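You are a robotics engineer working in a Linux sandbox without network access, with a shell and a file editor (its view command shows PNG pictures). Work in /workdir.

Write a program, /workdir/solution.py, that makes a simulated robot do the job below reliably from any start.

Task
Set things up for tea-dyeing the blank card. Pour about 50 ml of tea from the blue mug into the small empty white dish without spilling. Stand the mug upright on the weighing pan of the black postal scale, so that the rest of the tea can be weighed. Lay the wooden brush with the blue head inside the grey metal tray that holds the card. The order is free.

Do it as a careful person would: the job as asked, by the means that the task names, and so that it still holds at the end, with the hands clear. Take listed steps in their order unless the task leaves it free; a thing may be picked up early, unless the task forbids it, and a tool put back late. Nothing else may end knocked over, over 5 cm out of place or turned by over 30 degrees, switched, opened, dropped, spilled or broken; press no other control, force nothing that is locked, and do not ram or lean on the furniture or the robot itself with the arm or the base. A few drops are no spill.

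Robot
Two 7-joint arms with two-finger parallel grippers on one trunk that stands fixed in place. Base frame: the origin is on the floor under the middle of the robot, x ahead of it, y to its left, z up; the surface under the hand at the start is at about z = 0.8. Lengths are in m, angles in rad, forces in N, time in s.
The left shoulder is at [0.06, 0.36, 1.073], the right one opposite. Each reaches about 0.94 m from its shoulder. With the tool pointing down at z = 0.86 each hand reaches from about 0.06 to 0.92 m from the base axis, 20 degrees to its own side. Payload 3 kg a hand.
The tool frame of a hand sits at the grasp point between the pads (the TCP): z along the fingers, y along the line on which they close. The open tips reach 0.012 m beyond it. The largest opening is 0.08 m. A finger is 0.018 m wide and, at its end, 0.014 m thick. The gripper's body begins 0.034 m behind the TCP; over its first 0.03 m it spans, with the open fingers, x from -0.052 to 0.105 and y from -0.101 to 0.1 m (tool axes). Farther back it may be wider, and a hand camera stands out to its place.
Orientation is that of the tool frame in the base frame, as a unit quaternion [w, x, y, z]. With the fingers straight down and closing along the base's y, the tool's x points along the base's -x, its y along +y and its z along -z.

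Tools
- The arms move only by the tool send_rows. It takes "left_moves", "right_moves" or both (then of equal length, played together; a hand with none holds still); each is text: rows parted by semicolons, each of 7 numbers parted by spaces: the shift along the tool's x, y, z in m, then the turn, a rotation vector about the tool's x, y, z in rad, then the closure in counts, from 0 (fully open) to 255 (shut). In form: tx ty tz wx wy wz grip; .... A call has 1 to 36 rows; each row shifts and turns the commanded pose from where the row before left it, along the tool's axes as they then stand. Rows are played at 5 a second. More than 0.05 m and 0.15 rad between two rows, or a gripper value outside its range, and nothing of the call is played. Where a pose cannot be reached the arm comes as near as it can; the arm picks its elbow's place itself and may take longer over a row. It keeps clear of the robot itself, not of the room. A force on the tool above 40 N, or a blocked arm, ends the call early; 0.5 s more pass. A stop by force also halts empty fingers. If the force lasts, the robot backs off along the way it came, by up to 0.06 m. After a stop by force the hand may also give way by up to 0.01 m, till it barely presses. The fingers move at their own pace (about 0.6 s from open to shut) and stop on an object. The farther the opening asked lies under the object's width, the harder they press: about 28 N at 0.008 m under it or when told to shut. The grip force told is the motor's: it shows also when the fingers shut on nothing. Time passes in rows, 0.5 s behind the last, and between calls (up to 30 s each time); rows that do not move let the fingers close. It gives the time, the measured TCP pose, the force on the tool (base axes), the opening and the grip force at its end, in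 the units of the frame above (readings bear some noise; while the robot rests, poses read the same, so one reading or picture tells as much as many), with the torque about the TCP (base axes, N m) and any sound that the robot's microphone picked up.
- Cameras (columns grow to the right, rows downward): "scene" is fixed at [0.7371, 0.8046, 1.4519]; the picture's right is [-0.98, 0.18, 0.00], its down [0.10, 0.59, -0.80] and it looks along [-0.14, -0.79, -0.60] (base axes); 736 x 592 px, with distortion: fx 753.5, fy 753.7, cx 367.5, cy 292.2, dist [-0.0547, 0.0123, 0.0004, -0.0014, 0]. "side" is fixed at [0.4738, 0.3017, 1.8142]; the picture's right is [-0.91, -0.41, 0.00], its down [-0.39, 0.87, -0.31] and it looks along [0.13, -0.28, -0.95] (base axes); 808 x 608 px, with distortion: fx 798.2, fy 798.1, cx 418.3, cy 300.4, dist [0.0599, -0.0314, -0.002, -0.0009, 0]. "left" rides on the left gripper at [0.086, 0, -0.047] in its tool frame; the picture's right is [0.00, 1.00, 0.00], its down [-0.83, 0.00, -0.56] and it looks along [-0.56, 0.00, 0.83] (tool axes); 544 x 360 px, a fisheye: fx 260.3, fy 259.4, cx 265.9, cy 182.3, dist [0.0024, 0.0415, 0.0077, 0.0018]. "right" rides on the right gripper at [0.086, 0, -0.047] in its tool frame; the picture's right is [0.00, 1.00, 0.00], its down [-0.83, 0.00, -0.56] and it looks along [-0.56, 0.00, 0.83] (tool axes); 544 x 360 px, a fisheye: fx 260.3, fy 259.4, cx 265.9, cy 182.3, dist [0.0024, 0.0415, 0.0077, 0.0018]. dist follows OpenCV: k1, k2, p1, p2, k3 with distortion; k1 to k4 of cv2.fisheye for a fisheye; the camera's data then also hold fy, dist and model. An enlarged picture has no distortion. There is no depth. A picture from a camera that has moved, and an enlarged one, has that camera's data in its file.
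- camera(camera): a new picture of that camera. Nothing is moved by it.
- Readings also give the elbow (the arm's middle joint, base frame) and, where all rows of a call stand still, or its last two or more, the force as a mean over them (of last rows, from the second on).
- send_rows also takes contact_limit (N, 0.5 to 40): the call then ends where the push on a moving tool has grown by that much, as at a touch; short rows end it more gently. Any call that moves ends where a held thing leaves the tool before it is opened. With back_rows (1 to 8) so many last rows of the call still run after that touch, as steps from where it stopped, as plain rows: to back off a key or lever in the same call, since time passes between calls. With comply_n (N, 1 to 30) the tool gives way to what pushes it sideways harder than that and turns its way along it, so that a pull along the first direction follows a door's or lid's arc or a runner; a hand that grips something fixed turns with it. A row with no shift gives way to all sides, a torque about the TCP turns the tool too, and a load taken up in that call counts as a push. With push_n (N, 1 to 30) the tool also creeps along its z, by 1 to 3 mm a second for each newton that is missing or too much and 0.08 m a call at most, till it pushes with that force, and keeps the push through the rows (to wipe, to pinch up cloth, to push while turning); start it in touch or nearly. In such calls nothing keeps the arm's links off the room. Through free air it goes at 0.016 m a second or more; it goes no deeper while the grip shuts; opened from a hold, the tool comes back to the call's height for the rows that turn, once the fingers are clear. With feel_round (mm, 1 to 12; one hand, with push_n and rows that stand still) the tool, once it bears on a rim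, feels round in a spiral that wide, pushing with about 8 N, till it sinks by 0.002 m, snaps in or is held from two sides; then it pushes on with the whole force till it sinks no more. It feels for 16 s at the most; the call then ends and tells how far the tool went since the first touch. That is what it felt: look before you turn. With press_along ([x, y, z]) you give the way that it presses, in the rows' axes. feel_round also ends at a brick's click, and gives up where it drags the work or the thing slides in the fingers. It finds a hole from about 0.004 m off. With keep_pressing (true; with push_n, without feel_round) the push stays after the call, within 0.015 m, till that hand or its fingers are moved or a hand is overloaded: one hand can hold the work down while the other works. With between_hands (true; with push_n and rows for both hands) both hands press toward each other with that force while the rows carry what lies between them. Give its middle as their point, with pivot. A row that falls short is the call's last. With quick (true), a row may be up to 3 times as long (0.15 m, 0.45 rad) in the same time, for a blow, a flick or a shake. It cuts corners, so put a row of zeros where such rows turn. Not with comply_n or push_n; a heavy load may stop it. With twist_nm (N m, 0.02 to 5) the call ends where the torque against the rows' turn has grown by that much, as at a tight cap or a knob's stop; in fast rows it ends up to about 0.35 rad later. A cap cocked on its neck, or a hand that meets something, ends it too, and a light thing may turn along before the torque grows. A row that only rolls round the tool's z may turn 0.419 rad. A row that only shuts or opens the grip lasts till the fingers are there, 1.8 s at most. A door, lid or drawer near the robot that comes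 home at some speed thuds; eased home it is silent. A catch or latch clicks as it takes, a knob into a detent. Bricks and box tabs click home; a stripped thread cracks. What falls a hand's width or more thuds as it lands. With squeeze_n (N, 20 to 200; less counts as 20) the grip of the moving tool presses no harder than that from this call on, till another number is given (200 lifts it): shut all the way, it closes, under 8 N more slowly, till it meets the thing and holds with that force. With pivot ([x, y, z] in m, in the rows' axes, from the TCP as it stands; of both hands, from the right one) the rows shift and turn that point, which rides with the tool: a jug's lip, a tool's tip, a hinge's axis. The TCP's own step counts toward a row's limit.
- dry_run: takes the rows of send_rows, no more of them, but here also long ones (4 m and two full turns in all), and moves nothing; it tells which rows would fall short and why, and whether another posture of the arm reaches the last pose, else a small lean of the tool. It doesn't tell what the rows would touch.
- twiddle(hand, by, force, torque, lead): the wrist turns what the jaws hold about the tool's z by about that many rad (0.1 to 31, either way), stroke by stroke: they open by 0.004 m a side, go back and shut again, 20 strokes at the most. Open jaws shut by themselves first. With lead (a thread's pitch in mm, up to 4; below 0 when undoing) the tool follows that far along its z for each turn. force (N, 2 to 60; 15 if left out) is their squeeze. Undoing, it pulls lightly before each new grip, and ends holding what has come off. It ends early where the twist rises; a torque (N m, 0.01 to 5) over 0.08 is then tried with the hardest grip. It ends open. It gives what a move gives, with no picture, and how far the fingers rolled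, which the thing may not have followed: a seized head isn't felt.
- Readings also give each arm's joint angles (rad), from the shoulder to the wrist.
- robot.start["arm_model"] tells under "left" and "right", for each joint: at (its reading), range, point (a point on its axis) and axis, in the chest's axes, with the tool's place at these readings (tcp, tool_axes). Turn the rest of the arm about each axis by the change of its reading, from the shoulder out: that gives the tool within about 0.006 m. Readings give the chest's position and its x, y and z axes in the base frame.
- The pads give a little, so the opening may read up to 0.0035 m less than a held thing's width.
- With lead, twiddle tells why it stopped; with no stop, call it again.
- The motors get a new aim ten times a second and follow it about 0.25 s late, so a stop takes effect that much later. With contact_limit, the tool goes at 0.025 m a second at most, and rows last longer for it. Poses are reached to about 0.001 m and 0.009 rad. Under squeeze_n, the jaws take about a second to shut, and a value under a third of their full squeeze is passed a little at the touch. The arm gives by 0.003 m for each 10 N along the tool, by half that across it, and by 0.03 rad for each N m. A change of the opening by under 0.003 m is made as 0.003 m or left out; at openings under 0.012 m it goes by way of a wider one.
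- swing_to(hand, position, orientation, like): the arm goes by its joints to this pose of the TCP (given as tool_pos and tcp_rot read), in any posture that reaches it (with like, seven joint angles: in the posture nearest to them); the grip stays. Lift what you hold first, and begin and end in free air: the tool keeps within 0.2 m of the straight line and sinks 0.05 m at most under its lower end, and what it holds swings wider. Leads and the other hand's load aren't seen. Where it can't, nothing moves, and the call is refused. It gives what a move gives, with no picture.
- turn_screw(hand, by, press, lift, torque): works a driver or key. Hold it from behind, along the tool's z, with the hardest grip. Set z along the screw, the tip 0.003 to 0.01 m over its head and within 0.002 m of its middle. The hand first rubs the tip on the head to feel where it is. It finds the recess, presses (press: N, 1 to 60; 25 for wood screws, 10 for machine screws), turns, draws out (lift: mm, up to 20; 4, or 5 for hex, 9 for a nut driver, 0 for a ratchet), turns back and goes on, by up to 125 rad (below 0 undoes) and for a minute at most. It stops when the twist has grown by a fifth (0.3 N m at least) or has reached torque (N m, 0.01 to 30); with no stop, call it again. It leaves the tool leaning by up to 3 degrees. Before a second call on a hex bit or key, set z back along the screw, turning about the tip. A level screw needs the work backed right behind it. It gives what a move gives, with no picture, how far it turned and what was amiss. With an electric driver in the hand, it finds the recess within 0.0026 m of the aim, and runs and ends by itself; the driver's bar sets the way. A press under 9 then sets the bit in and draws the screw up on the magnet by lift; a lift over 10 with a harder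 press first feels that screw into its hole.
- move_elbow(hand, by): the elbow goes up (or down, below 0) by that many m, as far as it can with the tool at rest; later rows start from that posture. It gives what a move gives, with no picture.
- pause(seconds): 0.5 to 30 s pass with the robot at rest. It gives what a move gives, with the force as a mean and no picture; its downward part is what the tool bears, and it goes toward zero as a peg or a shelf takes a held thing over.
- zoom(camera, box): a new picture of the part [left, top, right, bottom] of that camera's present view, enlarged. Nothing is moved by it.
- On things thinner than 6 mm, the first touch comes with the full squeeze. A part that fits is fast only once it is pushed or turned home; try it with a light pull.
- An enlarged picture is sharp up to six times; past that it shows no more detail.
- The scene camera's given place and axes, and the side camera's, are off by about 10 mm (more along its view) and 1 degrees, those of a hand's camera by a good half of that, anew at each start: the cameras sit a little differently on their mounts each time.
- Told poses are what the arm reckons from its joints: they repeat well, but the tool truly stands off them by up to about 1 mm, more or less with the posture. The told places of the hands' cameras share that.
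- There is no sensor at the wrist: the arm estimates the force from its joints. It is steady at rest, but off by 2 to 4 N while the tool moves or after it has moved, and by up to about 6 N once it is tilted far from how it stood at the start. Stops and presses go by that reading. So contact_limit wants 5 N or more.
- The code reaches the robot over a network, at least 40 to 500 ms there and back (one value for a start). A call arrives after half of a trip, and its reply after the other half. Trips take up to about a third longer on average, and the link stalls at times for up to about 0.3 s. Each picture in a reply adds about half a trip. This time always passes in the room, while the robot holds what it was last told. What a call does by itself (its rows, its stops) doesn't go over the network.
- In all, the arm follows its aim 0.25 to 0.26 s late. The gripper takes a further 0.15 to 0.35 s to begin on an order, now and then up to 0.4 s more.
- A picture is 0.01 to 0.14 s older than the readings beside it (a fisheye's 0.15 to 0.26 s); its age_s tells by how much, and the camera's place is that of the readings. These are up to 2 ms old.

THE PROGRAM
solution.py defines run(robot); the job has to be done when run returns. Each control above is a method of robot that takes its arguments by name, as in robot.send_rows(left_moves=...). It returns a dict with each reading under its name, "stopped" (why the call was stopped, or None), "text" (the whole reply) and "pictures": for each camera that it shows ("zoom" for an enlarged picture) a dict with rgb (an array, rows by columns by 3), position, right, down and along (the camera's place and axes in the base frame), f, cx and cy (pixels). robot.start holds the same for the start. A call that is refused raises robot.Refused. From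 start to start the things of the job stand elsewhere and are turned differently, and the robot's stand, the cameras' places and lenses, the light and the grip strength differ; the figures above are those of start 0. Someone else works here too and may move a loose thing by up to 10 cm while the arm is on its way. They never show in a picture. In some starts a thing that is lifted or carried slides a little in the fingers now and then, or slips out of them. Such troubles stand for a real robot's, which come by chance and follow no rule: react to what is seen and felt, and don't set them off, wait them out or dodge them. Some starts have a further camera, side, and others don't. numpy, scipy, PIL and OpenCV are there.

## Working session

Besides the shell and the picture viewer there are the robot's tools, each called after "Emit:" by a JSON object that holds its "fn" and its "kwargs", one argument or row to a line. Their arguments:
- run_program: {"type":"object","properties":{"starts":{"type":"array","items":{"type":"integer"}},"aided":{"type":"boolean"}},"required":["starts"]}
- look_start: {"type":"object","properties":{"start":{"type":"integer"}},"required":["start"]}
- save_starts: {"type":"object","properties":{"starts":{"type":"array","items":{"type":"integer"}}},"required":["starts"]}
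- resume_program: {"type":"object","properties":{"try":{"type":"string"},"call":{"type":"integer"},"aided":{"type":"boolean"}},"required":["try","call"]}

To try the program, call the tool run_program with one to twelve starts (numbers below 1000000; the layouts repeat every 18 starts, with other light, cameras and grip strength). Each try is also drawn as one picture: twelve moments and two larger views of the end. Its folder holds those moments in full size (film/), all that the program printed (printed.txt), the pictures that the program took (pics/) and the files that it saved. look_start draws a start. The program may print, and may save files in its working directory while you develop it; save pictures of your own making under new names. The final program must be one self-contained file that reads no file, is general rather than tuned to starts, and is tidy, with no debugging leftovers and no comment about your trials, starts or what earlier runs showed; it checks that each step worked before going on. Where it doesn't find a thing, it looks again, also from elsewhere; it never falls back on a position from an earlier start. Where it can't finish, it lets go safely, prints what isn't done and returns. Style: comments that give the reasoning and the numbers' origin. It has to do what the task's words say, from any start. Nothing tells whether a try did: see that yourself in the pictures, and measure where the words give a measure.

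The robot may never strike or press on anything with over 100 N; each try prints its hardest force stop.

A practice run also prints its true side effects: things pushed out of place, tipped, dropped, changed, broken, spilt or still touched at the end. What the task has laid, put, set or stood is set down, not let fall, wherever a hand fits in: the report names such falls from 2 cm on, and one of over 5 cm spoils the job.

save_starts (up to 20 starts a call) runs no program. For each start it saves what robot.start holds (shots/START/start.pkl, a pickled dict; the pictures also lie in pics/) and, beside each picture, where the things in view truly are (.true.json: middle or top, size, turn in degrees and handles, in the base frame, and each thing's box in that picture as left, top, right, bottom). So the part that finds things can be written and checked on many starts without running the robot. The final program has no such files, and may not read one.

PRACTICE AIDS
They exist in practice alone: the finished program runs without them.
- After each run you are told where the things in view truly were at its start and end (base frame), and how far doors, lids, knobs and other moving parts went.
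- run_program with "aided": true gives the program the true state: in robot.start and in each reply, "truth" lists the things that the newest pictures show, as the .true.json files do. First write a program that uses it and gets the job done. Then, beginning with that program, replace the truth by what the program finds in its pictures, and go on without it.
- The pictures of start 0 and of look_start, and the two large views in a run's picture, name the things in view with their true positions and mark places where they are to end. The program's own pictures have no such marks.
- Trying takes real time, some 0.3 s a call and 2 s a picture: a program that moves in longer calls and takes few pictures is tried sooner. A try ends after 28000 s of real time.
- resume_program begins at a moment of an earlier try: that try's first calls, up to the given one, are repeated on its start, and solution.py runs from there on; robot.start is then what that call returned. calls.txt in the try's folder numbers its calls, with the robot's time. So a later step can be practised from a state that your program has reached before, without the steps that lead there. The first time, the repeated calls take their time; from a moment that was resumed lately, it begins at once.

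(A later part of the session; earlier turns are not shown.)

View /workdir/dev/m.png

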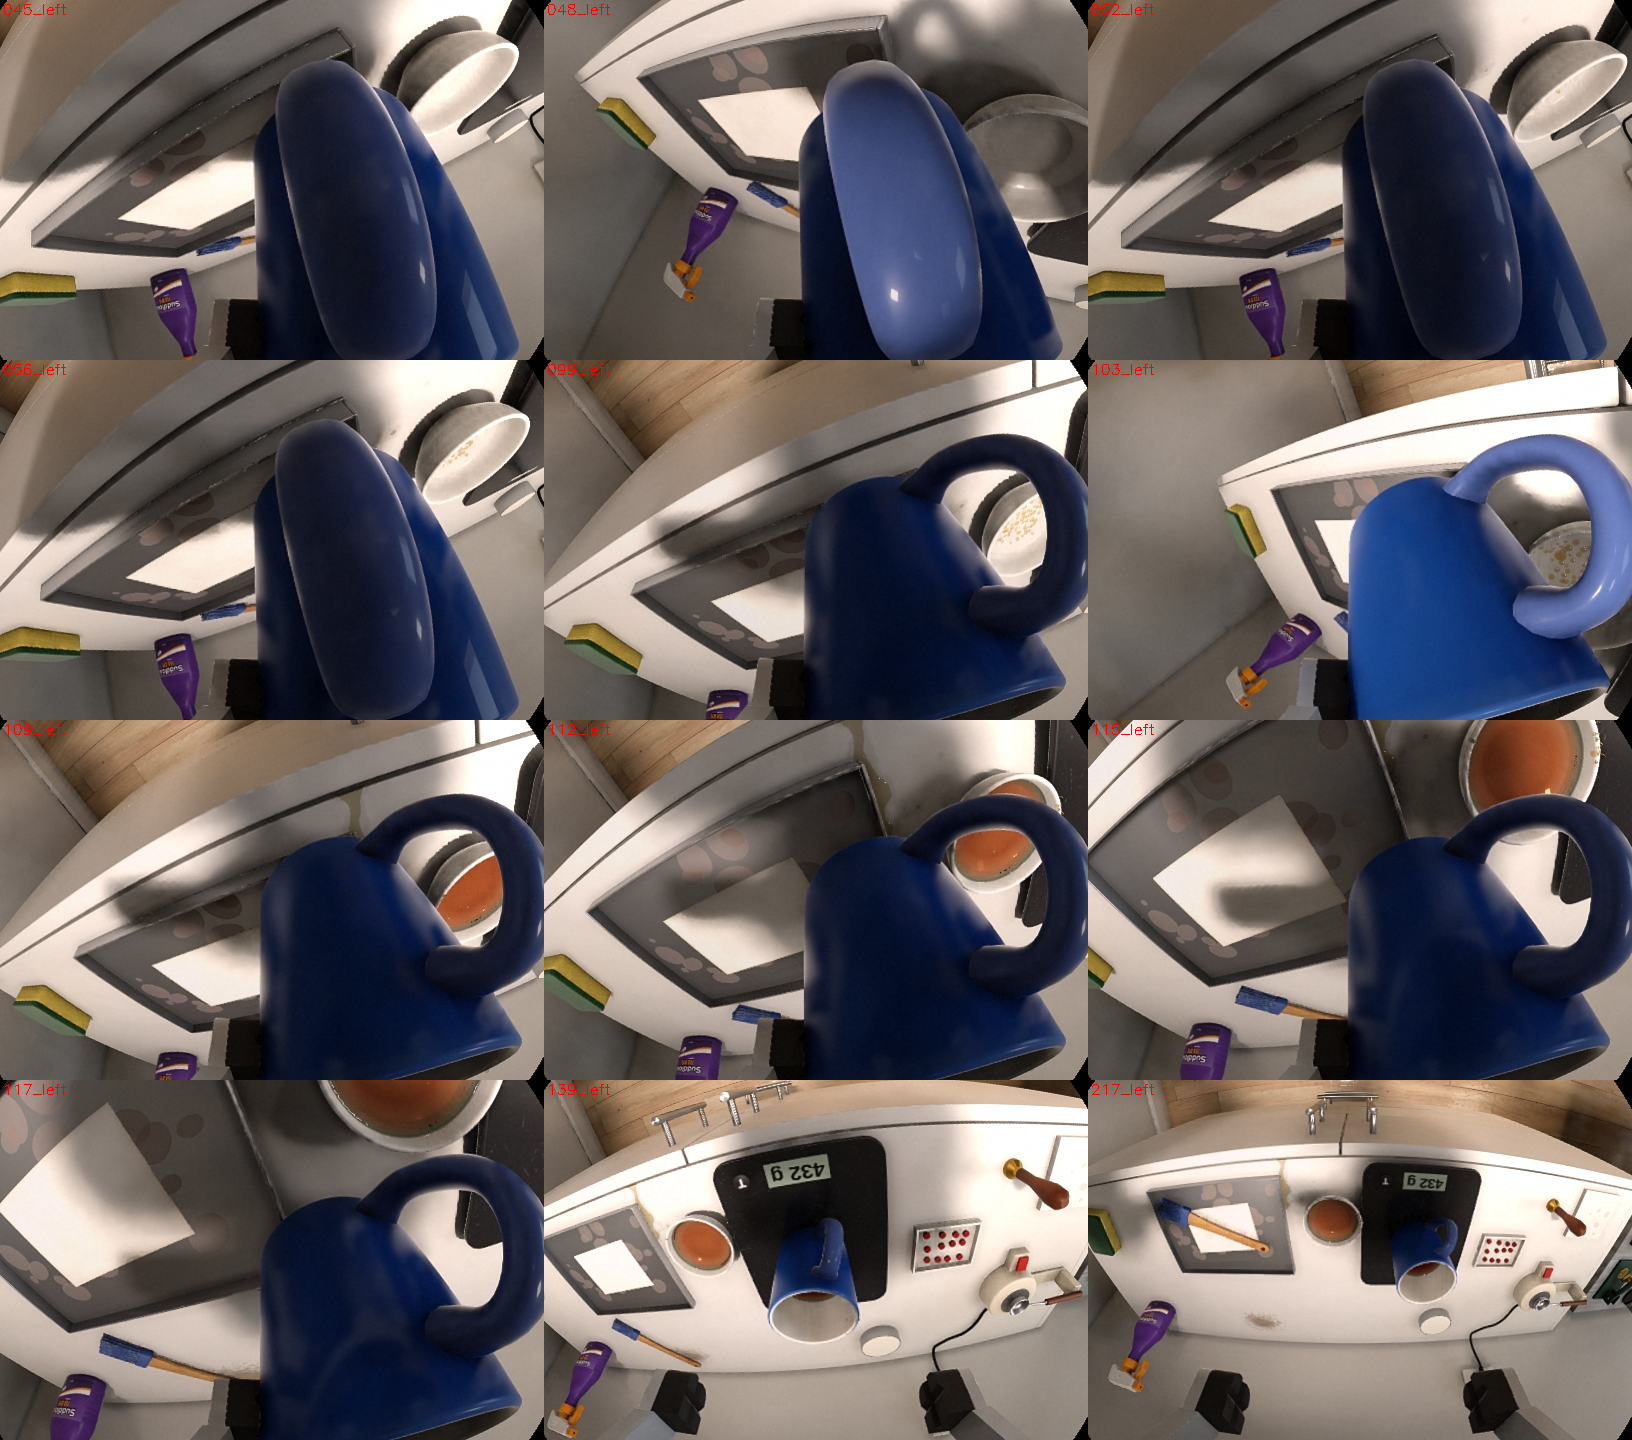

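```bash
cd /workdir/dev; wc -l src/*; cat src/h_mug.py
```

```text
    70 src/a_head.py
   136 src/b_view.py
    65 src/c_cal.py
   359 src/d_find.py
   180 src/e_close.py
   173 src/f_arm.py
   333 src/g_room.py
   341 src/h_mug.py
   356 src/i_brush.py
    31 src/j_run.py
    42 src/z_dev.py
  2086 total
# ------------------------------------------------------------------ the tea and the mug

POUR_ML = 50.0
POUR_SHORT_ML = 12.0        # if more than this is missing, the mug is poured from again
PINCH_OPENING = 0.033       # leaves 0.014 m to either side of the mug's wall
PINCH_DEPTH = 0.016         # deeper, and the tea would run against the gripper's body
# The mug may slide in the fingers. Down to the first depth the whole pads bear on its wall, which a
# pour needs; down to the second they hold it well enough to stand it on the pan.
FIRM_DEPTH, LEAST_DEPTH = 0.007, 0.002
TIP_DEPTH = -0.002          # less deep, only the tips hold it, and it would be lost if it were carried on
# A tilt is counted in ml: how much less the mug holds, tilted so far, than is in it.
# A trickle creeps down the mug's wall, so the stream is started and cut off within a few rows.
POUR_ONSET = np.array([-32.0, -22.0, -4.0, 15.0, 28.0, 31.0])
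POUR_CUTOFF = np.array([8.0, 28.0, 52.0, 72.0, 84.0, 88.0])
POUR_STEP = 3.6             # a row; 18 ml a second make a stream that lands within the dish
POUR_LAG = 15.5             # what then stands above the lip, and stays in the mug when it tips back
POUR_LEAD = 0.011           # of the lip past the dish's middle, since the stream clings and falls short


def mug_points(handle):
    """The mug's body and the pieces of its handle, as clouds of points in the mug's own frame."""
    angles = np.linspace(0, 2 * np.pi, 24, endpoint=False)
    body = np.vstack([MUG_RADIUS * heading(angles) - depth * UP for depth in np.linspace(0, MUG_HEIGHT, 5)])
    arc = heading(handle) * MUG_HANDLE[:, :1] + (MUG_HANDLE[:, 1:] - MUG_HEIGHT) * UP
    knots = arc[:, None] + 0.009 * np.vstack([np.eye(3), -np.eye(3)])
    return [body, *np.concatenate([knots[:-1], knots[1:]], 1)]


def pouring_tilts(volume, amount):
    """The tilt for each row of a pour, from just short of the first drop back to there."""
    most = amount + POUR_LAG
    steady = np.linspace(POUR_ONSET[-1], most, round((most - POUR_ONSET[-1]) / POUR_STEP) + 1)
    return tilt_holding(volume - np.r_[POUR_ONSET[:-1], steady, most - POUR_CUTOFF])


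class Pour:
    """The mug's poses in a pour toward `azimuth`: it tips over its foot from beside the dish."""

    def __init__(self, room, azimuth, tilts):
        self.room, self.azimuth, self.tilts = room, azimuth, tilts
        foot = room.dish.place + (self.lead(0.0) - MUG_BODY) * heading(azimuth)
        self.ground = room.ground(foot, MUG_RADIUS + 0.015, room.dish)

    def lead(self, tilt):
        """How far the lip is past the dish's middle. Upright, the mug stands back so that it can hang low."""
        return POUR_LEAD - 1.25 * MUG_HEIGHT * max(np.sin(self.tilts[0]) - np.sin(tilt), 0.0)

    def mug(self, tilt):
        dish, lead, rise = self.room.dish.place, self.lead(tilt), MUG_HEIGHT * np.cos(tilt)
        # As low as it goes: the wall 0.007 m over the dish's rim, the foot 0.01 m over the ground.
        over_dish = dish[2] + 0.007 + min(rise, (DISH_RADIUS + lead) / max(np.tan(tilt), 1e-6))
        lip = (*(dish + lead * heading(self.azimuth))[:2], max(over_dish, self.ground + 0.01 + rise))
        return frame(lip, turn(self.azimuth * UP) @ turn([0.0, tilt, 0.0])) @ frame([-MUG_BODY, 0.0, 0.0])

    def tools(self, tilts, held):
        return [self.mug(tilt) @ np.linalg.inv(held) for tilt in tilts]

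    def tipping(self, first, last, held):
        return self.tools(first + (last - first) * eased(abs(last - first) / 0.45), held)

    def stream(self, held, droop):
        """The tool's poses while the tea runs, for a mug that has drooped so far toward its lip.

        As the mug's middle passes under the fingers, its weight takes most of the droop back.
        """
        deepest = np.maximum.accumulate(self.tilts) - self.tilts[0]
        return self.tools(self.tilts + 0.75 * np.clip(droop, 0.0, 0.1) * deepest / deepest[-1], held)


class TeaJob:
    """Pours from the mug and stands it on the scale.

    The mug is too wide for the fingers, so they pinch its wall at the rim, and it is poured over
    the opposite side: that way its weight bears on the pads' faces and can't twist it between them.
    """

    def __init__(self, room):
        self.room = room
        self.volume = None      # ml in the mug, as last seen
        self.poured = 0.0       # ml that have gone into the dish
        self.tipped = False     # whether the mug has been poured from since it was last looked into
        self.arm = None
        self.handle = 0.0       # the handle's direction in the held mug's frame, whose x points to the lip
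        self.pinched = None     # the mug's pose in the tool frame before it was lifted
        self.pouring = False    # whether it was pinched to be poured from
        self.view = None        # the last picture of the held mug

    def missing(self):
        """The ml that are still to be poured."""
        return POUR_ML - self.poured if self.poured < POUR_ML - POUR_SHORT_ML else 0.0

    def pan(self):
        return self.room.scale.place + SCALE_PAN * heading(self.room.scale.yaw)

    def on_pan(self):
        """The pan is 0.14 m wide, so that near its middle the mug's foot is within its edge."""
        return self.room.mug and self.room.scale and level_distance(self.room.mug.place, self.pan()) < 0.033

    def standing_options(self, arm, held):
        """Ways to stand the mug on the pan, as (cost, arm, tool pose)."""
        options, tool = [], np.linalg.inv(held)
        outward = bearing(self.pan() - arm.shoulder)
        for yaw in outward + np.radians(np.arange(-60, 61, 15)):
            for nearer in (0.0, 0.02):
                rim = self.pan() - nearer * heading(outward) + MUG_HEIGHT * UP
                pose = level_pose(rim, yaw - tool_yaw(tool)) @ tool
                cost = (0.3 * abs(yaw - outward) + 30 * nearer
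                        + penalty(arm.spare_reach(raised(pose, 0.06)), 0.005, 0.03))
                options.append((cost, arm, [pose]))
        return options

    def pouring_options(self, arm, held, volume):
        """Ways to pour, as (cost, arm, tool poses, Pour). Across the arm the wrist turns most freely."""
        room, options = self.room, []
        tilts = pouring_tilts(volume, self.missing())
        outward = bearing(room.dish.place - arm.shoulder)
        for swing in np.radians([0, -15, 15, -30, 30, -50, 50]):
            pour = Pour(room, outward + swing + arm.side * np.pi / 2, tilts)
            poses = pour.tools([0.0, tilts[0], tilts.max()], held)
            cost = abs(swing) + penalty(min(map(arm.spare_reach, poses)), 0.01, 0.04)
            cost += penalty(min(room.clearance(placed(pose, HAND), room.mug) for pose in poses), 0.003, 0.015)
            options.append((cost, arm, poses, pour))
        return options

    def plan_pinch(self):
        """The arm, its tool pose, the mug's pose in the tool, and whether it will be poured from that hold.

        Where the wall or the handle leaves no hold to pour from, or the mug leans so that its level
        can't be read, any hold will do to bring it onto the pan, which has room all round for a better one.
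        """
        room, mug, carrying, pouring = self.room, self.room.mug, [], []
        volume = self.volume or held_volume(0.0) / 2
        freeboard = MUG_DEPTH * (1 - volume / held_volume(0.0))
        hand = np.vstack([HAND, finger_points(PINCH_OPENING)])
        for arm, side, pitch in itertools.product(room.arms, (1, -1), np.arange(0.1, 0.56, 0.05)):
            # The gripper's body stays off the rim, and the fingertips out of the tea.
            depth = min(PINCH_DEPTH, (0.034 - MUG_RADIUS * np.sin(pitch)) / np.cos(pitch) - 0.004,
                        max(freeboard - 0.017, 0.010))
            pinch = tool_pose([-MUG_GLAZE, 0.0, -depth], -side * np.pi / 2, pitch)
            held = np.linalg.inv(pinch)
            stand = least_costly(self.standing_options(arm, held))
            to_pour = self.missing() and side == arm.side and not room.mug_may_lean
            pour = to_pour and least_costly(self.pouring_options(arm, held, volume))
            for yaw in np.radians(np.arange(-80, 81, 5)):
                lip = yaw + side * np.pi / 2
                grasp = frame(mug.place, mug.lean @ turn(lip * UP)) @ pinch
                # The handle must be off the fingers and, in a pour, off the stream.
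                handle = abs(np.degrees(wrap(mug.yaw - lip)))
                cost = (stand[0] + level_distance(arm.pose[:3, 3], mug.place) + pitch + 0.2 * abs(yaw)
                        + 50 * (PINCH_DEPTH - depth) + penalty(180 - handle, 34, 55)
                        + penalty(arm.spare_reach(raised(grasp, 0.06)), 0.003, 0.025))
                if np.isfinite(cost):
                    cost += penalty(room.clearance(placed(grasp, hand), mug), 0.004, 0.025)
                    poses = [grasp, raised(grasp, 0.06)]
                    carrying.append((cost, arm, poses + stand[2], held, False))
                    if pour:
                        cost += pour[0] + penalty(handle, 48, 70)
                        pouring.append((cost, arm, poses + pour[2] + stand[2], held, True))
        best = room.cheapest(pouring) or room.cheapest(carrying)
        if best is None:
            raise Trouble("neither hand can take hold of the mug")
        print("pinch", best[1].name, round(best[0], 2), np.round(best[2][0][:3, 3], 3), np.round(best[2][0][:3, 2], 2), best[4])  #DEV
        return best[1], best[2][0], best[3], best[4]

    def measure(self):
        """Find the mug's exact place and, unless it leans, the ml it holds. False if that fails."""
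        room = self.room
        arm = self.arm = self.arm or self.plan_pinch()[0]
        if room.mug_may_lean:
            room.find_slipped_mug(arm)
        if room.mug_may_lean:
            return True
        for aside in (0.0, 0.05, -0.05):
            view = room.find_again(arm, "mug", 0.135, aside)
            if view is None:
                self.arm = None
                return False
            close = arm.zoom(view, room.mug.place - 0.01 * UP, 0.06)
            rim = fit_rim(close, room.mug)
            depth = None if rim is None else tea_depth(close, rim)
            if depth is not None:
                break
        else:
            return False
        room.mug.place[:2] = rim[:2]
        volume = held_volume(0.0) * (1 - depth / MUG_DEPTH)
        if self.tipped:
            self.poured += self.volume - volume
        elif self.volume is not None and volume < self.volume - POUR_SHORT_ML:
            print(f"About {self.volume - volume:.0f} ml of tea were spilt.")
        self.volume, self.tipped = volume, False
        print("volume", round(self.volume, 1), "poured", round(self.poured, 1))  #DEV
        return True

    def pinch(self):
        """Take hold of the standing mug. False, with the hand clear again, if it isn't where it was."""
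        room, mug = self.room, self.room.mug
        arm, grasp, held, self.pouring = self.plan_pinch()
        if self.on_pan() and not self.pouring:
            raise Trouble("neither hand can pour from the mug")
        standing = grasp @ held
        self.arm, self.handle = arm, wrap(mug.yaw - bearing(standing[:3, 0]))

        # The pose of a leaning mug is known less well: the fingers leave more room, and go by the newest look.
        spread, slack = (LEANING_SPREAD, 0.008) if room.mug_may_lean else (STANDING_SPREAD, 0.0)
        opening, above = PINCH_OPENING + 2 * slack, frame(0.045 * standing[:3, 2]) @ grasp

        def in_place():
            seen, found = fit_mug(arm.look(), standing, self.handle, arm.pose[:3, 3], spread)
            moved = level_distance(seen[:3, 3], standing[:3, 3])
            if room.mug_may_lean:
                standing[:] = seen
            return found > 0.5 and moved < 0.006 + slack

        arm.grip = grip_for(opening)
        if (room.travel(arm, above) and in_place()
                and arm.go(standing @ np.linalg.inv(held), contact_limit=8.0) and in_place()):
            arm.set_grip(SHUT)
            print("pinched", arm.width)  #DEV
            # The wall is 0.004 m thick, and the flat pads bridge its curve.
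            if 0.002 < arm.width < 0.010:
                arm.take(standing, mug_points(self.handle))
                room.mug, self.pinched = None, arm.held
                return True
        self.withdraw(raised(above, 0.02), opening)
        return False

    def withdraw(self, pose, opening=PINCH_OPENING):
        self.arm.set_grip(grip_for(opening))
        self.arm.go(pose, speed=0.1)
        self.arm.set_grip(OPEN)

    def in_fingers(self):
        return self.arm.width > 0.002

    def depth(self):
        """How far the TCP is under the held mug's rim."""
        return -np.linalg.inv(self.arm.held)[2, 3]

    def hangs_well(self, depth):
        """Look how the mug hangs now; whether the fingers still hold it that deep."""
        arm = self.arm
        if not self.in_fingers():
            return False
        self.view, tcp = arm.look(), arm.pose[:3, 3]
        guess = slid_mug(self.view, arm.load_pose(), self.handle, tcp)
        seen, found = fit_mug(self.view, guess, self.handle, tcp, HELD_SPREAD)
        if found < 0.5:
            return False
        arm.held = np.linalg.inv(arm.pose) @ seen
        self.view.hiding = arm.load()
        print('  held', arm.last["t"], np.round(np.linalg.inv(arm.held)[:3, 3] * 1000, 1), np.round(np.degrees(seen[2, :2]), 1), arm.width)  #DEV
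        return self.depth() > depth

    def pour(self):
        """Pour what is missing. False, with nothing poured, if the mug has to be put down first."""
        room, arm = self.room, self.arm
        best = room.cheapest(self.pouring_options(arm, arm.held, self.volume))
        if best is None or not room.carry(arm, best[3].mug(0.0), lambda: self.hangs_well(FIRM_DEPTH)):
            return False
        # Past the upright mug and its handle, too little of the rim may show to correct the aim by.
        pour, seen = best[3], room.dish_in_place(arm, self.view, follow=False)
        poses = pour.tipping(0.0, pour.tilts[0], arm.held)
        firm = arm.play(glide(arm.pose, poses[0], 0.06) + poses + poses[-1:]) and self.hangs_well(FIRM_DEPTH - 0.003)
        # Tipped, the mug hides less of the dish, and the camera is nearer.
        if firm and (seen or room.dish_in_place(arm, self.view, follow=True)):
            poses = pour.stream(arm.held, step_between(self.pinched, arm.held)[4])
            print("pour", arm.last["t"], np.round(np.degrees([pour.tilts[0], pour.tilts.max(), step_between(self.pinched, arm.held)[4]]), 1))  #DEV
            arm.play(glide(arm.pose, poses[0], 0.06, 0.3) + poses[1:])
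            self.tipped = True
        if self.in_fingers():
            arm.play(pour.tipping(np.arccos(arm.load_pose()[2, 2]), 0.0, arm.held))
        if firm and not self.tipped:
            self.put_aside(room.dish)
            room.look_for_missed(arm, "dish", 0.2)
        return self.tipped

    def take_to_scale(self):
        """Carry the mug to over the pan. False if it has to be put down elsewhere first."""
        room, arm = self.room, self.arm
        best = self.hangs_well(LEAST_DEPTH) and room.cheapest(self.standing_options(arm, arm.held))
        if not (best and room.carry(arm, best[2][0] @ arm.held, lambda: self.hangs_well(LEAST_DEPTH))):
            return False
        if still_there(self.view, room.scale) or "scale" in room.hard_to_see:
            return True
        self.put_aside(room.scale)
        room.look_for_missed(arm, "scale", 0.25)
        return False

    def put_aside(self, missed=None):
        """Stand the mug on the nearest bare place, or on the pan if that is nearer; if barely held, where it is."""
        room, arm = self.room, self.arm
        cost, _, (tool,) = least_costly(self.standing_options(arm, arm.held))
        on_pan = [tool @ arm.held] if np.isfinite(cost) and missed is not room.scale else []
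        room.carry_aside(arm, lambda: self.in_fingers() and self.depth() > TIP_DEPTH, missed, on_pan)
        self.set_down()

    def set_down(self):
        """Lower the mug till its weight is borne, and let go."""
        room, arm = self.room, self.arm
        if self.in_fingers():
            arm.feel_down(arm.load()[0][:, 2].min() - COUNTER_Z + 0.02)
        mug, arm.held = arm.load_pose(), None
        room.mug_may_lean = not self.in_fingers() or room.over_edge(mug[:3, 3])
        print("set", np.round(mug[:3, 3], 4), arm.last[arm.name + "_wrist_force"], arm.width)  #DEV
        self.withdraw(raised(arm.pose, 0.06))
        top = room.ground(mug[:3, 3], 0.0) + MUG_HEIGHT
        room.mug = Thing((*mug[:2, 3], top), bearing(mug[:3, 0]) + self.handle, radius=MUG_RADIUS)

    def let_go(self):
        if self.arm is not None and self.arm.held is not None:
            self.put_aside()

    def undone(self):
        """What is left to do, by what was last seen."""
        left = [f"{self.missing():.0f} ml of tea are not poured"] if self.missing() else []
        return left if self.on_pan() else left + ["the mug is not on the scale"]

    def do(self):
        room = self.room
        if room.dish is None or room.mug is None or room.scale is None:
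            room.survey("mug", "dish", "scale")
            room.align_fixed_cameras()
        for _ in range(12):
            if not self.measure():
                continue
            if not self.undone():
                room.find_again(self.arm, "scale", 0.25)
                if not self.undone():
                    dev_display(self)  #DEV
                    return
            if self.missing():
                room.align_fixed_cameras()
            if not self.pinch():
                continue
            self.arm.go(raised(self.arm.pose, CARRY_GAP), speed=0.04)
            if (not self.pouring or (self.hangs_well(FIRM_DEPTH) and self.pour())) and self.take_to_scale():
                self.set_down()
            self.let_go()
```

```bash
cd /workdir; cat dev/build.sh; cat dev/src/z_dev.py
```

```text
#!/bin/bash
# build.sh [final] [extra python line]
cd /workdir/dev/src
if [ "$1" = final ]; then cat [a-y]_*.py | grep -v '#DEV' > /workdir/solution.py
else cat [a-z]_*.py > /workdir/solution.py; echo "$1" >> /workdir/solution.py; fi
python3 -m pyflakes /workdir/solution.py 2>/dev/null; python3 -c "import ast;ast.parse(open('/workdir/solution.py').read())"; wc -l /workdir/solution.py
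DEVOPT = {}
TRUTH = {}
def report(room, seen):
    def f(t): return None if t is None else '(%.3f %.3f %.0f)' % (*t.place[:2], np.degrees(t.yaw))
    print('wall %.3f' % room.wall, *[n + ' ' + str(f(seen.get(n))) for n in ('scale', 'tray', 'dish', 'mug', 'brush')], [k + f(b) for k, l in room.bystanders.items() for b in l[:1]])
def dev_display(job):
    if not DEVOPT.get('display'): return
    arm, room = job.arm, job.room
    d = room.scale.place + SCALE_DISPLAY * heading(room.scale.yaw)
    view = room.look_at(arm, (d + room.dish.place) / 2 + [0.05, 0, 0], 0.25)
    ims = []
    for c, hx, hy, r in ((d, 0.018, 0.04, 0.05), (room.dish.place - 0.025 * UP, 0.11, 0.11, 0.15)):
        z = arm.zoom(view, c, r)
        P = c + np.stack(np.meshgrid(np.linspace(hx, -hx, int(200 * hx / hy)), np.linspace(hy, -hy, 200), [0.0], indexing='ij'), -1)[:, :, 0]
        im = sample(z.rgb, z.pixels(P))
        ims.append(np.clip(im / np.percentile(im, 90) * 220, 0, 255).astype(np.uint8))
    for az, col in zip(DEVOPT.get('marks', ()), ((255, 0, 0), (0, 160, 0))):
        u = -heading(az)[1::-1]
        cv2.line(ims[1], tuple((100 - 92 * u).astype(int).tolist()), tuple((100 - 100 * u).astype(int).tolist()), col, 2)
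    job.shown = getattr(job, 'shown', 0) + 1
    cv2.imwrite('display%d.png' % job.shown, np.vstack(ims)[..., ::-1])
import pickle as _pk
_count = [0]
def _record(f):
    def g(view, *args, **kw):
        if DEVOPT.get('record'):
            _count[0] += 1
            v = {k: x for k, x in view.__dict__.items() if k not in ('rgb', 'balanced', 'colours')}
            a = [('Thing', dict(x.__dict__)) if isinstance(x, Thing) else x for x in args]
            _pk.dump((v, a), open('rec%02d_%s.pkl' % (_count[0], f.__name__), 'wb'))
        return f(view, *args, **kw)
    return g
fit_mug, fit_rim, confirm_dish, tea_depth, still_there, shows_brush, held_brush = map(_record, (fit_mug, fit_rim, confirm_dish, tea_depth, still_there, shows_brush, held_brush))
import builtins as _b
def print(*a, **k):
    with open('log.txt', 'a') as f: _b.print(*a, file=f)
    if a and str(a[0]).startswith(('Not done', 'Trouble', 'About')): _b.print(*a)
_run0 = run
def run(robot):
    for c in ("left", "right"):
        if c not in robot.start["pictures"]: robot.start["pictures"][c] = robot.camera(camera=c)["pictures"][c]
    _run0(robot)
```

```bash
cd /workdir/dev; cat lib.py; cat src/e_close.py; cat ../runs/068_start16216/pics/015_zoom.json
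```

```text
import glob, json, os, re, sys, pickle
for _f in sorted(glob.glob('/workdir/dev/src/[a-z]_*.py')): exec(open(_f).read())
np.set_printoptions(precision=4, suppress=True, linewidth=200)
def pic(f):
    f=f[:-4] if f.endswith('.png') else f
    p=json.load(open(f+'.json')); p['rgb']=cv2.imread(f+'.png')[...,::-1].copy()
    return p
def rundir(n): return glob.glob('/workdir/runs/%03d_*'%n)[0]
def pics(n): return sorted(glob.glob(rundir(n)+'/pics/*.png'))
def mount(n,h): return measure_mount(pic(rundir(n)+'/pics/000_'+h))[0]
def draw(view,outlines,gain=1.0,scale=1):
    im=np.clip(view.rgb*gain,0,255).astype(np.uint8)[...,::-1].copy()
    im=cv2.resize(im,None,fx=scale,fy=scale,interpolation=cv2.INTER_CUBIC)
    for pts,c in zip(outlines,[(0,0,255),(0,255,0),(0,255,255),(255,0,255)]):
        for u in (view.pixels(pts)+0.5)*scale-0.5: cv2.circle(im,tuple(np.rint(u*16).astype(int)),12,c,-1,cv2.LINE_AA,4)
    return im
def rec(f):
    v,a=pickle.load(open(f,'rb')); view=View.__new__(View); view.__dict__.update(v); view.rgb=np.asarray(view.picture['rgb'],np.float32)
    def th(d):
        t=Thing.__new__(Thing); t.__dict__.update(d); return t
    return view,[th(x[1]) if isinstance(x,tuple) and len(x)==2 and isinstance(x[0],str) else x for x in a]
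def recs(n,name=''): return sorted(glob.glob(rundir(n)+'/**/rec*%s.pkl'%name,recursive=True))
import builtins; P=builtins.print
# ------------------------------------------------------------------ measuring from close by

# Standing, the mug can only be elsewhere on the top; leaning on an edge, its tilt is known to about
# 5 degrees; held, it can only sink and tilt between the pads.
STANDING_SPREAD = (0.006, 0.006, 0.001, 0.004, 0.004)
LEANING_SPREAD = (0.006, 0.006, 0.004, 0.08, 0.08)
HELD_SPREAD = (0.0006, 0.0015, 0.006, 0.1, 0.04)


def held_volume(tilt):
    """The ml that the mug holds when tilted so far: its bore below the level of the lip."""
    across = np.linspace(-MUG_BORE, MUG_BORE, 200)
    depth = np.clip(MUG_DEPTH - np.multiply.outer(np.tan(tilt), MUG_BORE - across), 0, None)
    return 1e6 * (2 * np.sqrt(MUG_BORE ** 2 - across ** 2) * depth).sum(-1) * (across[1] - across[0])


def tilt_holding(volume):
    tilts = np.radians(np.arange(89.0, -0.1, -0.25))
    return np.interp(volume, held_volume(tilts), tilts)


def fit_rim(view, mug):
    """The middle of a standing mug's rim, from the line where its blue glaze ends; or None."""
    reach = view.focal[0] / np.linalg.norm(mug.place - view.position) * 0.001
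    centre, on_edge = fit_outline(view, view.blueness(), lambda at: circle_outline(at, MUG_GLAZE), mug.place,
                                  [0.01, 0.01, 0.004], np.ceil(reach * np.array([8, 4, 1.5, 0.6])), 1.5)
    print("rim", np.round(centre, 4), round(on_edge.mean(), 2))  #DEV
    return centre if on_edge.mean() > 0.45 and abs(centre[2] - mug.place[2]) < 0.006 else None


def tea_depth(view, rim):
    """How far under the rim the tea stands: where the white far wall turns dark; or None."""
    far = bearing(rim - view.position) + np.radians(np.arange(-40, 41, 4))
    depths = np.arange(0.005, MUG_DEPTH, 0.00025)
    points = rim + MUG_BORE * heading(far) - depths[:, None, None] * UP
    sight = points - view.position
    opening = view.position + sight * (rim[2] - view.position[2]) / sight[..., 2:]
    inside = level_distance(opening, rim) < MUG_BORE - 0.001
    shade = np.log(sample(cv2.GaussianBlur(view.rgb[..., 1:].mean(-1), (0, 0), 1.0), view.pixels(points)) + 6.0)
    drop = -ndimage.gaussian_filter1d(shade, 3, axis=0, order=1, mode="nearest") * inside
    # The tea may still be rocking a little, so the line may lie aslant.
    aside, (rows, columns) = np.sin(far - far.mean()), np.indices(drop.shape)
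    lines = [ndimage.map_coordinates(drop, [rows + slant * aside, columns], order=1).mean(1)
             for slant in np.arange(-12, 13, 2)]
    strength = np.max(lines, 0)
    print("level", round(depths[strength.argmax()], 4), round(strength.max(), 3))  #DEV
    return depths[strength.argmax()] if strength.max() > 0.02 else None


def brush_in_space(views, sightings):
    """The brush's pose, from where it seems to lie on the counter in two views from side by side."""
    rays = np.array([unit(brush.place - view.position) for view, brush in zip(views, sightings)])
    across = np.eye(3) - rays[:, :, None] * rays[:, None]
    middle = np.linalg.solve(across.sum(0), sum(part @ view.position for part, view in zip(across, views)))
    # Each view gives a plane that the handle lies in.
    axis = np.cross(*(np.cross(ray, heading(brush.yaw)) for ray, brush in zip(rays, sightings)))
    axis = unit(axis * (axis @ heading(sightings[0].yaw)))
    # It can't be under the counter, nor, propped on anything low, steeper than 0.3 rad.
    middle[2] = max(middle[2], COUNTER_Z + BRUSH_THICKNESS)
    steepest = min((middle[2] - COUNTER_Z - BRUSH_THICKNESS) / BRUSH_TIP, 0.3)
    slope = np.clip(axis[2], -steepest, steepest)
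    return level_pose(middle, bearing(axis)) @ frame(np.zeros(3), turn([0.0, -slope, 0.0]))


def shows_brush(view, pose):
    """Whether a close view shows the brush in that pose: wood all along its handle, blue at its head."""
    for colour, first, last, least in (("wood", BRUSH_TAIL + 0.015, BRUSH_NECK - 0.005, 0.8),
                                       ("blue", BRUSH_NECK + 0.005, BRUSH_TIP - 0.005, 0.4)):
        strip = placed(pose, np.linspace([(first, aside, 0.0) for aside in (-0.006, 0.0, 0.006)],
                                         [(last, aside, 0.0) for aside in (-0.006, 0.0, 0.006)], 24))
        seen = in_sight(view, strip[:, 1])
        found = sample(view.colours[colour], view.pixels(strip)).max(1)
        print("shows", colour, seen.sum(), round(float(found[seen].mean()), 2) if seen.any() else None)  #DEV
        if seen.sum() > 8 and found[seen].mean() < least:
            return False
    return True


def mug_outline(view, pose, handle, tcp):
    """The edge of the mug's blue body in a view, in the mug's own frame: both flanks, the foot, the rim.

    What is near the handle or the fingers is left out.
    """
    eye, tcp = placed(np.linalg.inv(pose), [view.position, tcp])
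    facing, half = bearing(eye), np.arccos(min(MUG_BODY / np.hypot(*eye[:2]), 1.0))
    rows = [(MUG_BODY * heading(angle) - depth * UP, UP, heading(angle))
            for angle in (facing - half, facing + half) for depth in np.linspace(0.012, 0.084, 9)]
    for angle in facing + half * np.linspace(-0.8, 0.8, 21):
        outward, along = heading(angle), heading(angle + np.pi / 2)
        rows += [(MUG_FOOT * outward - (MUG_HEIGHT - 0.003) * UP, along, -UP),
                 (MUG_GLAZE * outward, along, UP)]
    outline = np.stack(rows, 1)
    points = outline[0]
    arc = heading(handle) * MUG_HANDLE[:, :1] + (MUG_HANDLE[:, 1:] - MUG_HEIGHT) * UP
    apart = np.linalg.norm(unit(points - eye)[:, None] - unit(arc - eye), axis=-1) * np.linalg.norm(arc - eye, axis=-1)
    return outline[:, (apart.min(1) > 0.010) & (np.linalg.norm(points - tcp, axis=1) > 0.017)]


def placed_outline(pose, outline):
    return placed(pose, outline[0]), *(outline[1:] @ pose[:3, :3].T)


def shifted(pose, tcp, change):
    """A pose shifted along its x, y and z, and turned at the TCP about its x, y and, if given, z."""
    pivot = placed(np.linalg.inv(pose), tcp)
    rotvec = change[..., 3:] @ np.eye(change.shape[-1] - 3, 3)
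    return pose @ frame(pivot, turn(rotvec)) @ frame(change[..., :3] - pivot)


def best_shifted(view, image, outline, last, tcp, tries, spread, width):
    """The pose near the `last` one in which an outline best lies along steps down in an image.

    `tries` lists the values to try for each number of a change. A step of 1 within `width` pixels
    to either side counts in full.
    """
    normals = width * outline_in_picture(view, placed_outline(last, outline))[1]
    changes = np.stack(np.meshgrid(*tries), -1).reshape(-1, len(tries))
    poses = shifted(last, tcp, changes)
    pixels = view.pixels(placed(poses, outline[0]))
    steps = np.clip(sample(image, pixels - normals) - sample(image, pixels + normals), -1, 1)
    # A part may be outside the picture; where it would be inside and no edge shows, that counts against.
    fit = ((steps - 0.5) * view.shows(pixels, width + 2)).mean(1)
    best = (fit - 0.01 * np.linalg.norm(changes / spread, axis=1)).argmax()
    DEVOPT["fit"] = (changes[best], fit[best])  #DEV
    return poses[best]


def slid_mug(view, last, handle, tcp):
    """Roughly how a held mug hangs now: since its last pose it may have sunk, swung and drooped."""
    tries = (0.0, 0.0, np.arange(0.002, -0.025, -0.002), np.radians(np.arange(-16, 17, 2)),
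             np.radians(np.arange(-4, 21, 2)))
    outline = mug_outline(view, last, handle, tcp)
    return best_shifted(view, view.blueness() / 15, outline, last, tcp, tries, HELD_SPREAD, 4)


def brush_outline():
    """The edges of the brush in its own frame; outward is where the picture turns from brown toward blue."""
    x, y = np.eye(3)[:2]
    rows = [((BRUSH_TAIL + 0.008) * x + 0.008 * heading(angle) - 0.001 * UP, heading(angle + np.pi / 2), heading(angle))
            for angle in np.radians(np.arange(120, 241, 15))]
    for side in (1, -1):
        rows += [((at, side * np.interp(at, *BRUSH_HANDLE.T), -0.001), x, side * y)
                 for at in np.arange(-0.09, 0.041, 0.01)]
        rows += [((at, side * BRUSH_WIDTH / 2, 0.001), x, -side * y) for at in np.linspace(BRUSH_NECK + 0.005, 0.09, 4)]
    for aside in np.linspace(-0.009, 0.009, 6):
        rows += [((BRUSH_NECK, aside, 0.0), y, x), ((BRUSH_TIP, 1.6 * aside, -0.002), y, -x)]
    return np.stack(rows, 1)


def held_brush(view, last, tcp, lifted):
    """The pose of the brush between the pads.

    Lying, it can be further along or askew. Lifted, it can sink and tip, or sit higher if it was propped up.
    """
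    red, _, blue = np.moveaxis(np.log(view.balanced + 8.0), -1, 0)
    if lifted:
        tries = (np.linspace(-0.002, 0.002, 3), 0.0, np.linspace(-0.006, 0.018, 17),
                 0.0, np.radians(np.arange(-24, 25)), np.radians(np.arange(-3, 4)))
    else:
        tries = (np.linspace(-0.012, 0.012, 25), np.linspace(-0.002, 0.002, 9), 0.0,
                 0.0, 0.0, np.radians(np.arange(-12, 12.1, 0.5)))
    spread = (0.005, 0.002, 0.005, 1.0, 0.15, 0.1)
    return best_shifted(view, (red - blue) / 0.6, brush_outline(), last, tcp, tries, spread, 2.5)


def fit_mug(view, guess, handle, tcp, spread):
    """The pose of a mug right before the hand, and the share of its outline that was found.

    A mug's pose has its origin in the middle of the rim and z up its axis; `handle` is the
    handle's direction in it. `spread` is how far it may be off the guess, as for shifted().
    """
    outline = mug_outline(view, guess, handle, tcp)
    outline = outline[:, view.shows(view.pixels(placed(guess, outline[0])), 6)]
    reaches = (7, 4, 2) if spread is HELD_SPREAD else (20, 9, 4, 2)
    change, on_edge = fit_outline(view, view.blueness(), lambda by: placed_outline(shifted(guess, tcp, by), outline),
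                                  np.zeros(5), spread, reaches, 2.0, -1)
    print("mugfit", np.round(change[:3] * 1000, 1), np.round(np.degrees(change[3:]), 1), len(on_edge), round(on_edge.mean(), 2))  #DEV
    return shifted(guess, tcp, change), on_edge.mean()


{"position": [0.7469, 0.1157, 1.0291], "right": [0.0303, 0.9995, -0.0011], "down": [0.5459, -0.0156, 0.8378], "along": [0.8374, -0.026, -0.5461], "f": 699.6, "cx": 261.3, "cy": 468.8, "age_s": 0.189}
```

```bash
cd /workdir; python3 - <<'E'
import cv2,numpy as np
d='runs/068_start16216/pics/'
fs=['015_zoom','077_zoom','135_zoom','046_zoom','100_zoom','104_zoom']
ims=[]
for f in fs:
    im=cv2.imread(d+f+'.png'); im=cv2.resize(im,(500,int(500*im.shape[0]/im.shape[1]))); c=np.zeros((500,500,3),np.uint8); c[:im.shape[0]]=im[:500]; cv2.putText(c,f,(2,14),0,0.5,(0,0,255),1); ims.append(c)
cv2.imwrite('dev/m.png',np.vstack([np.hstack(ims[i:i+3]) for i in range(0,6,3)]))
E
```

```text
(no output)
```

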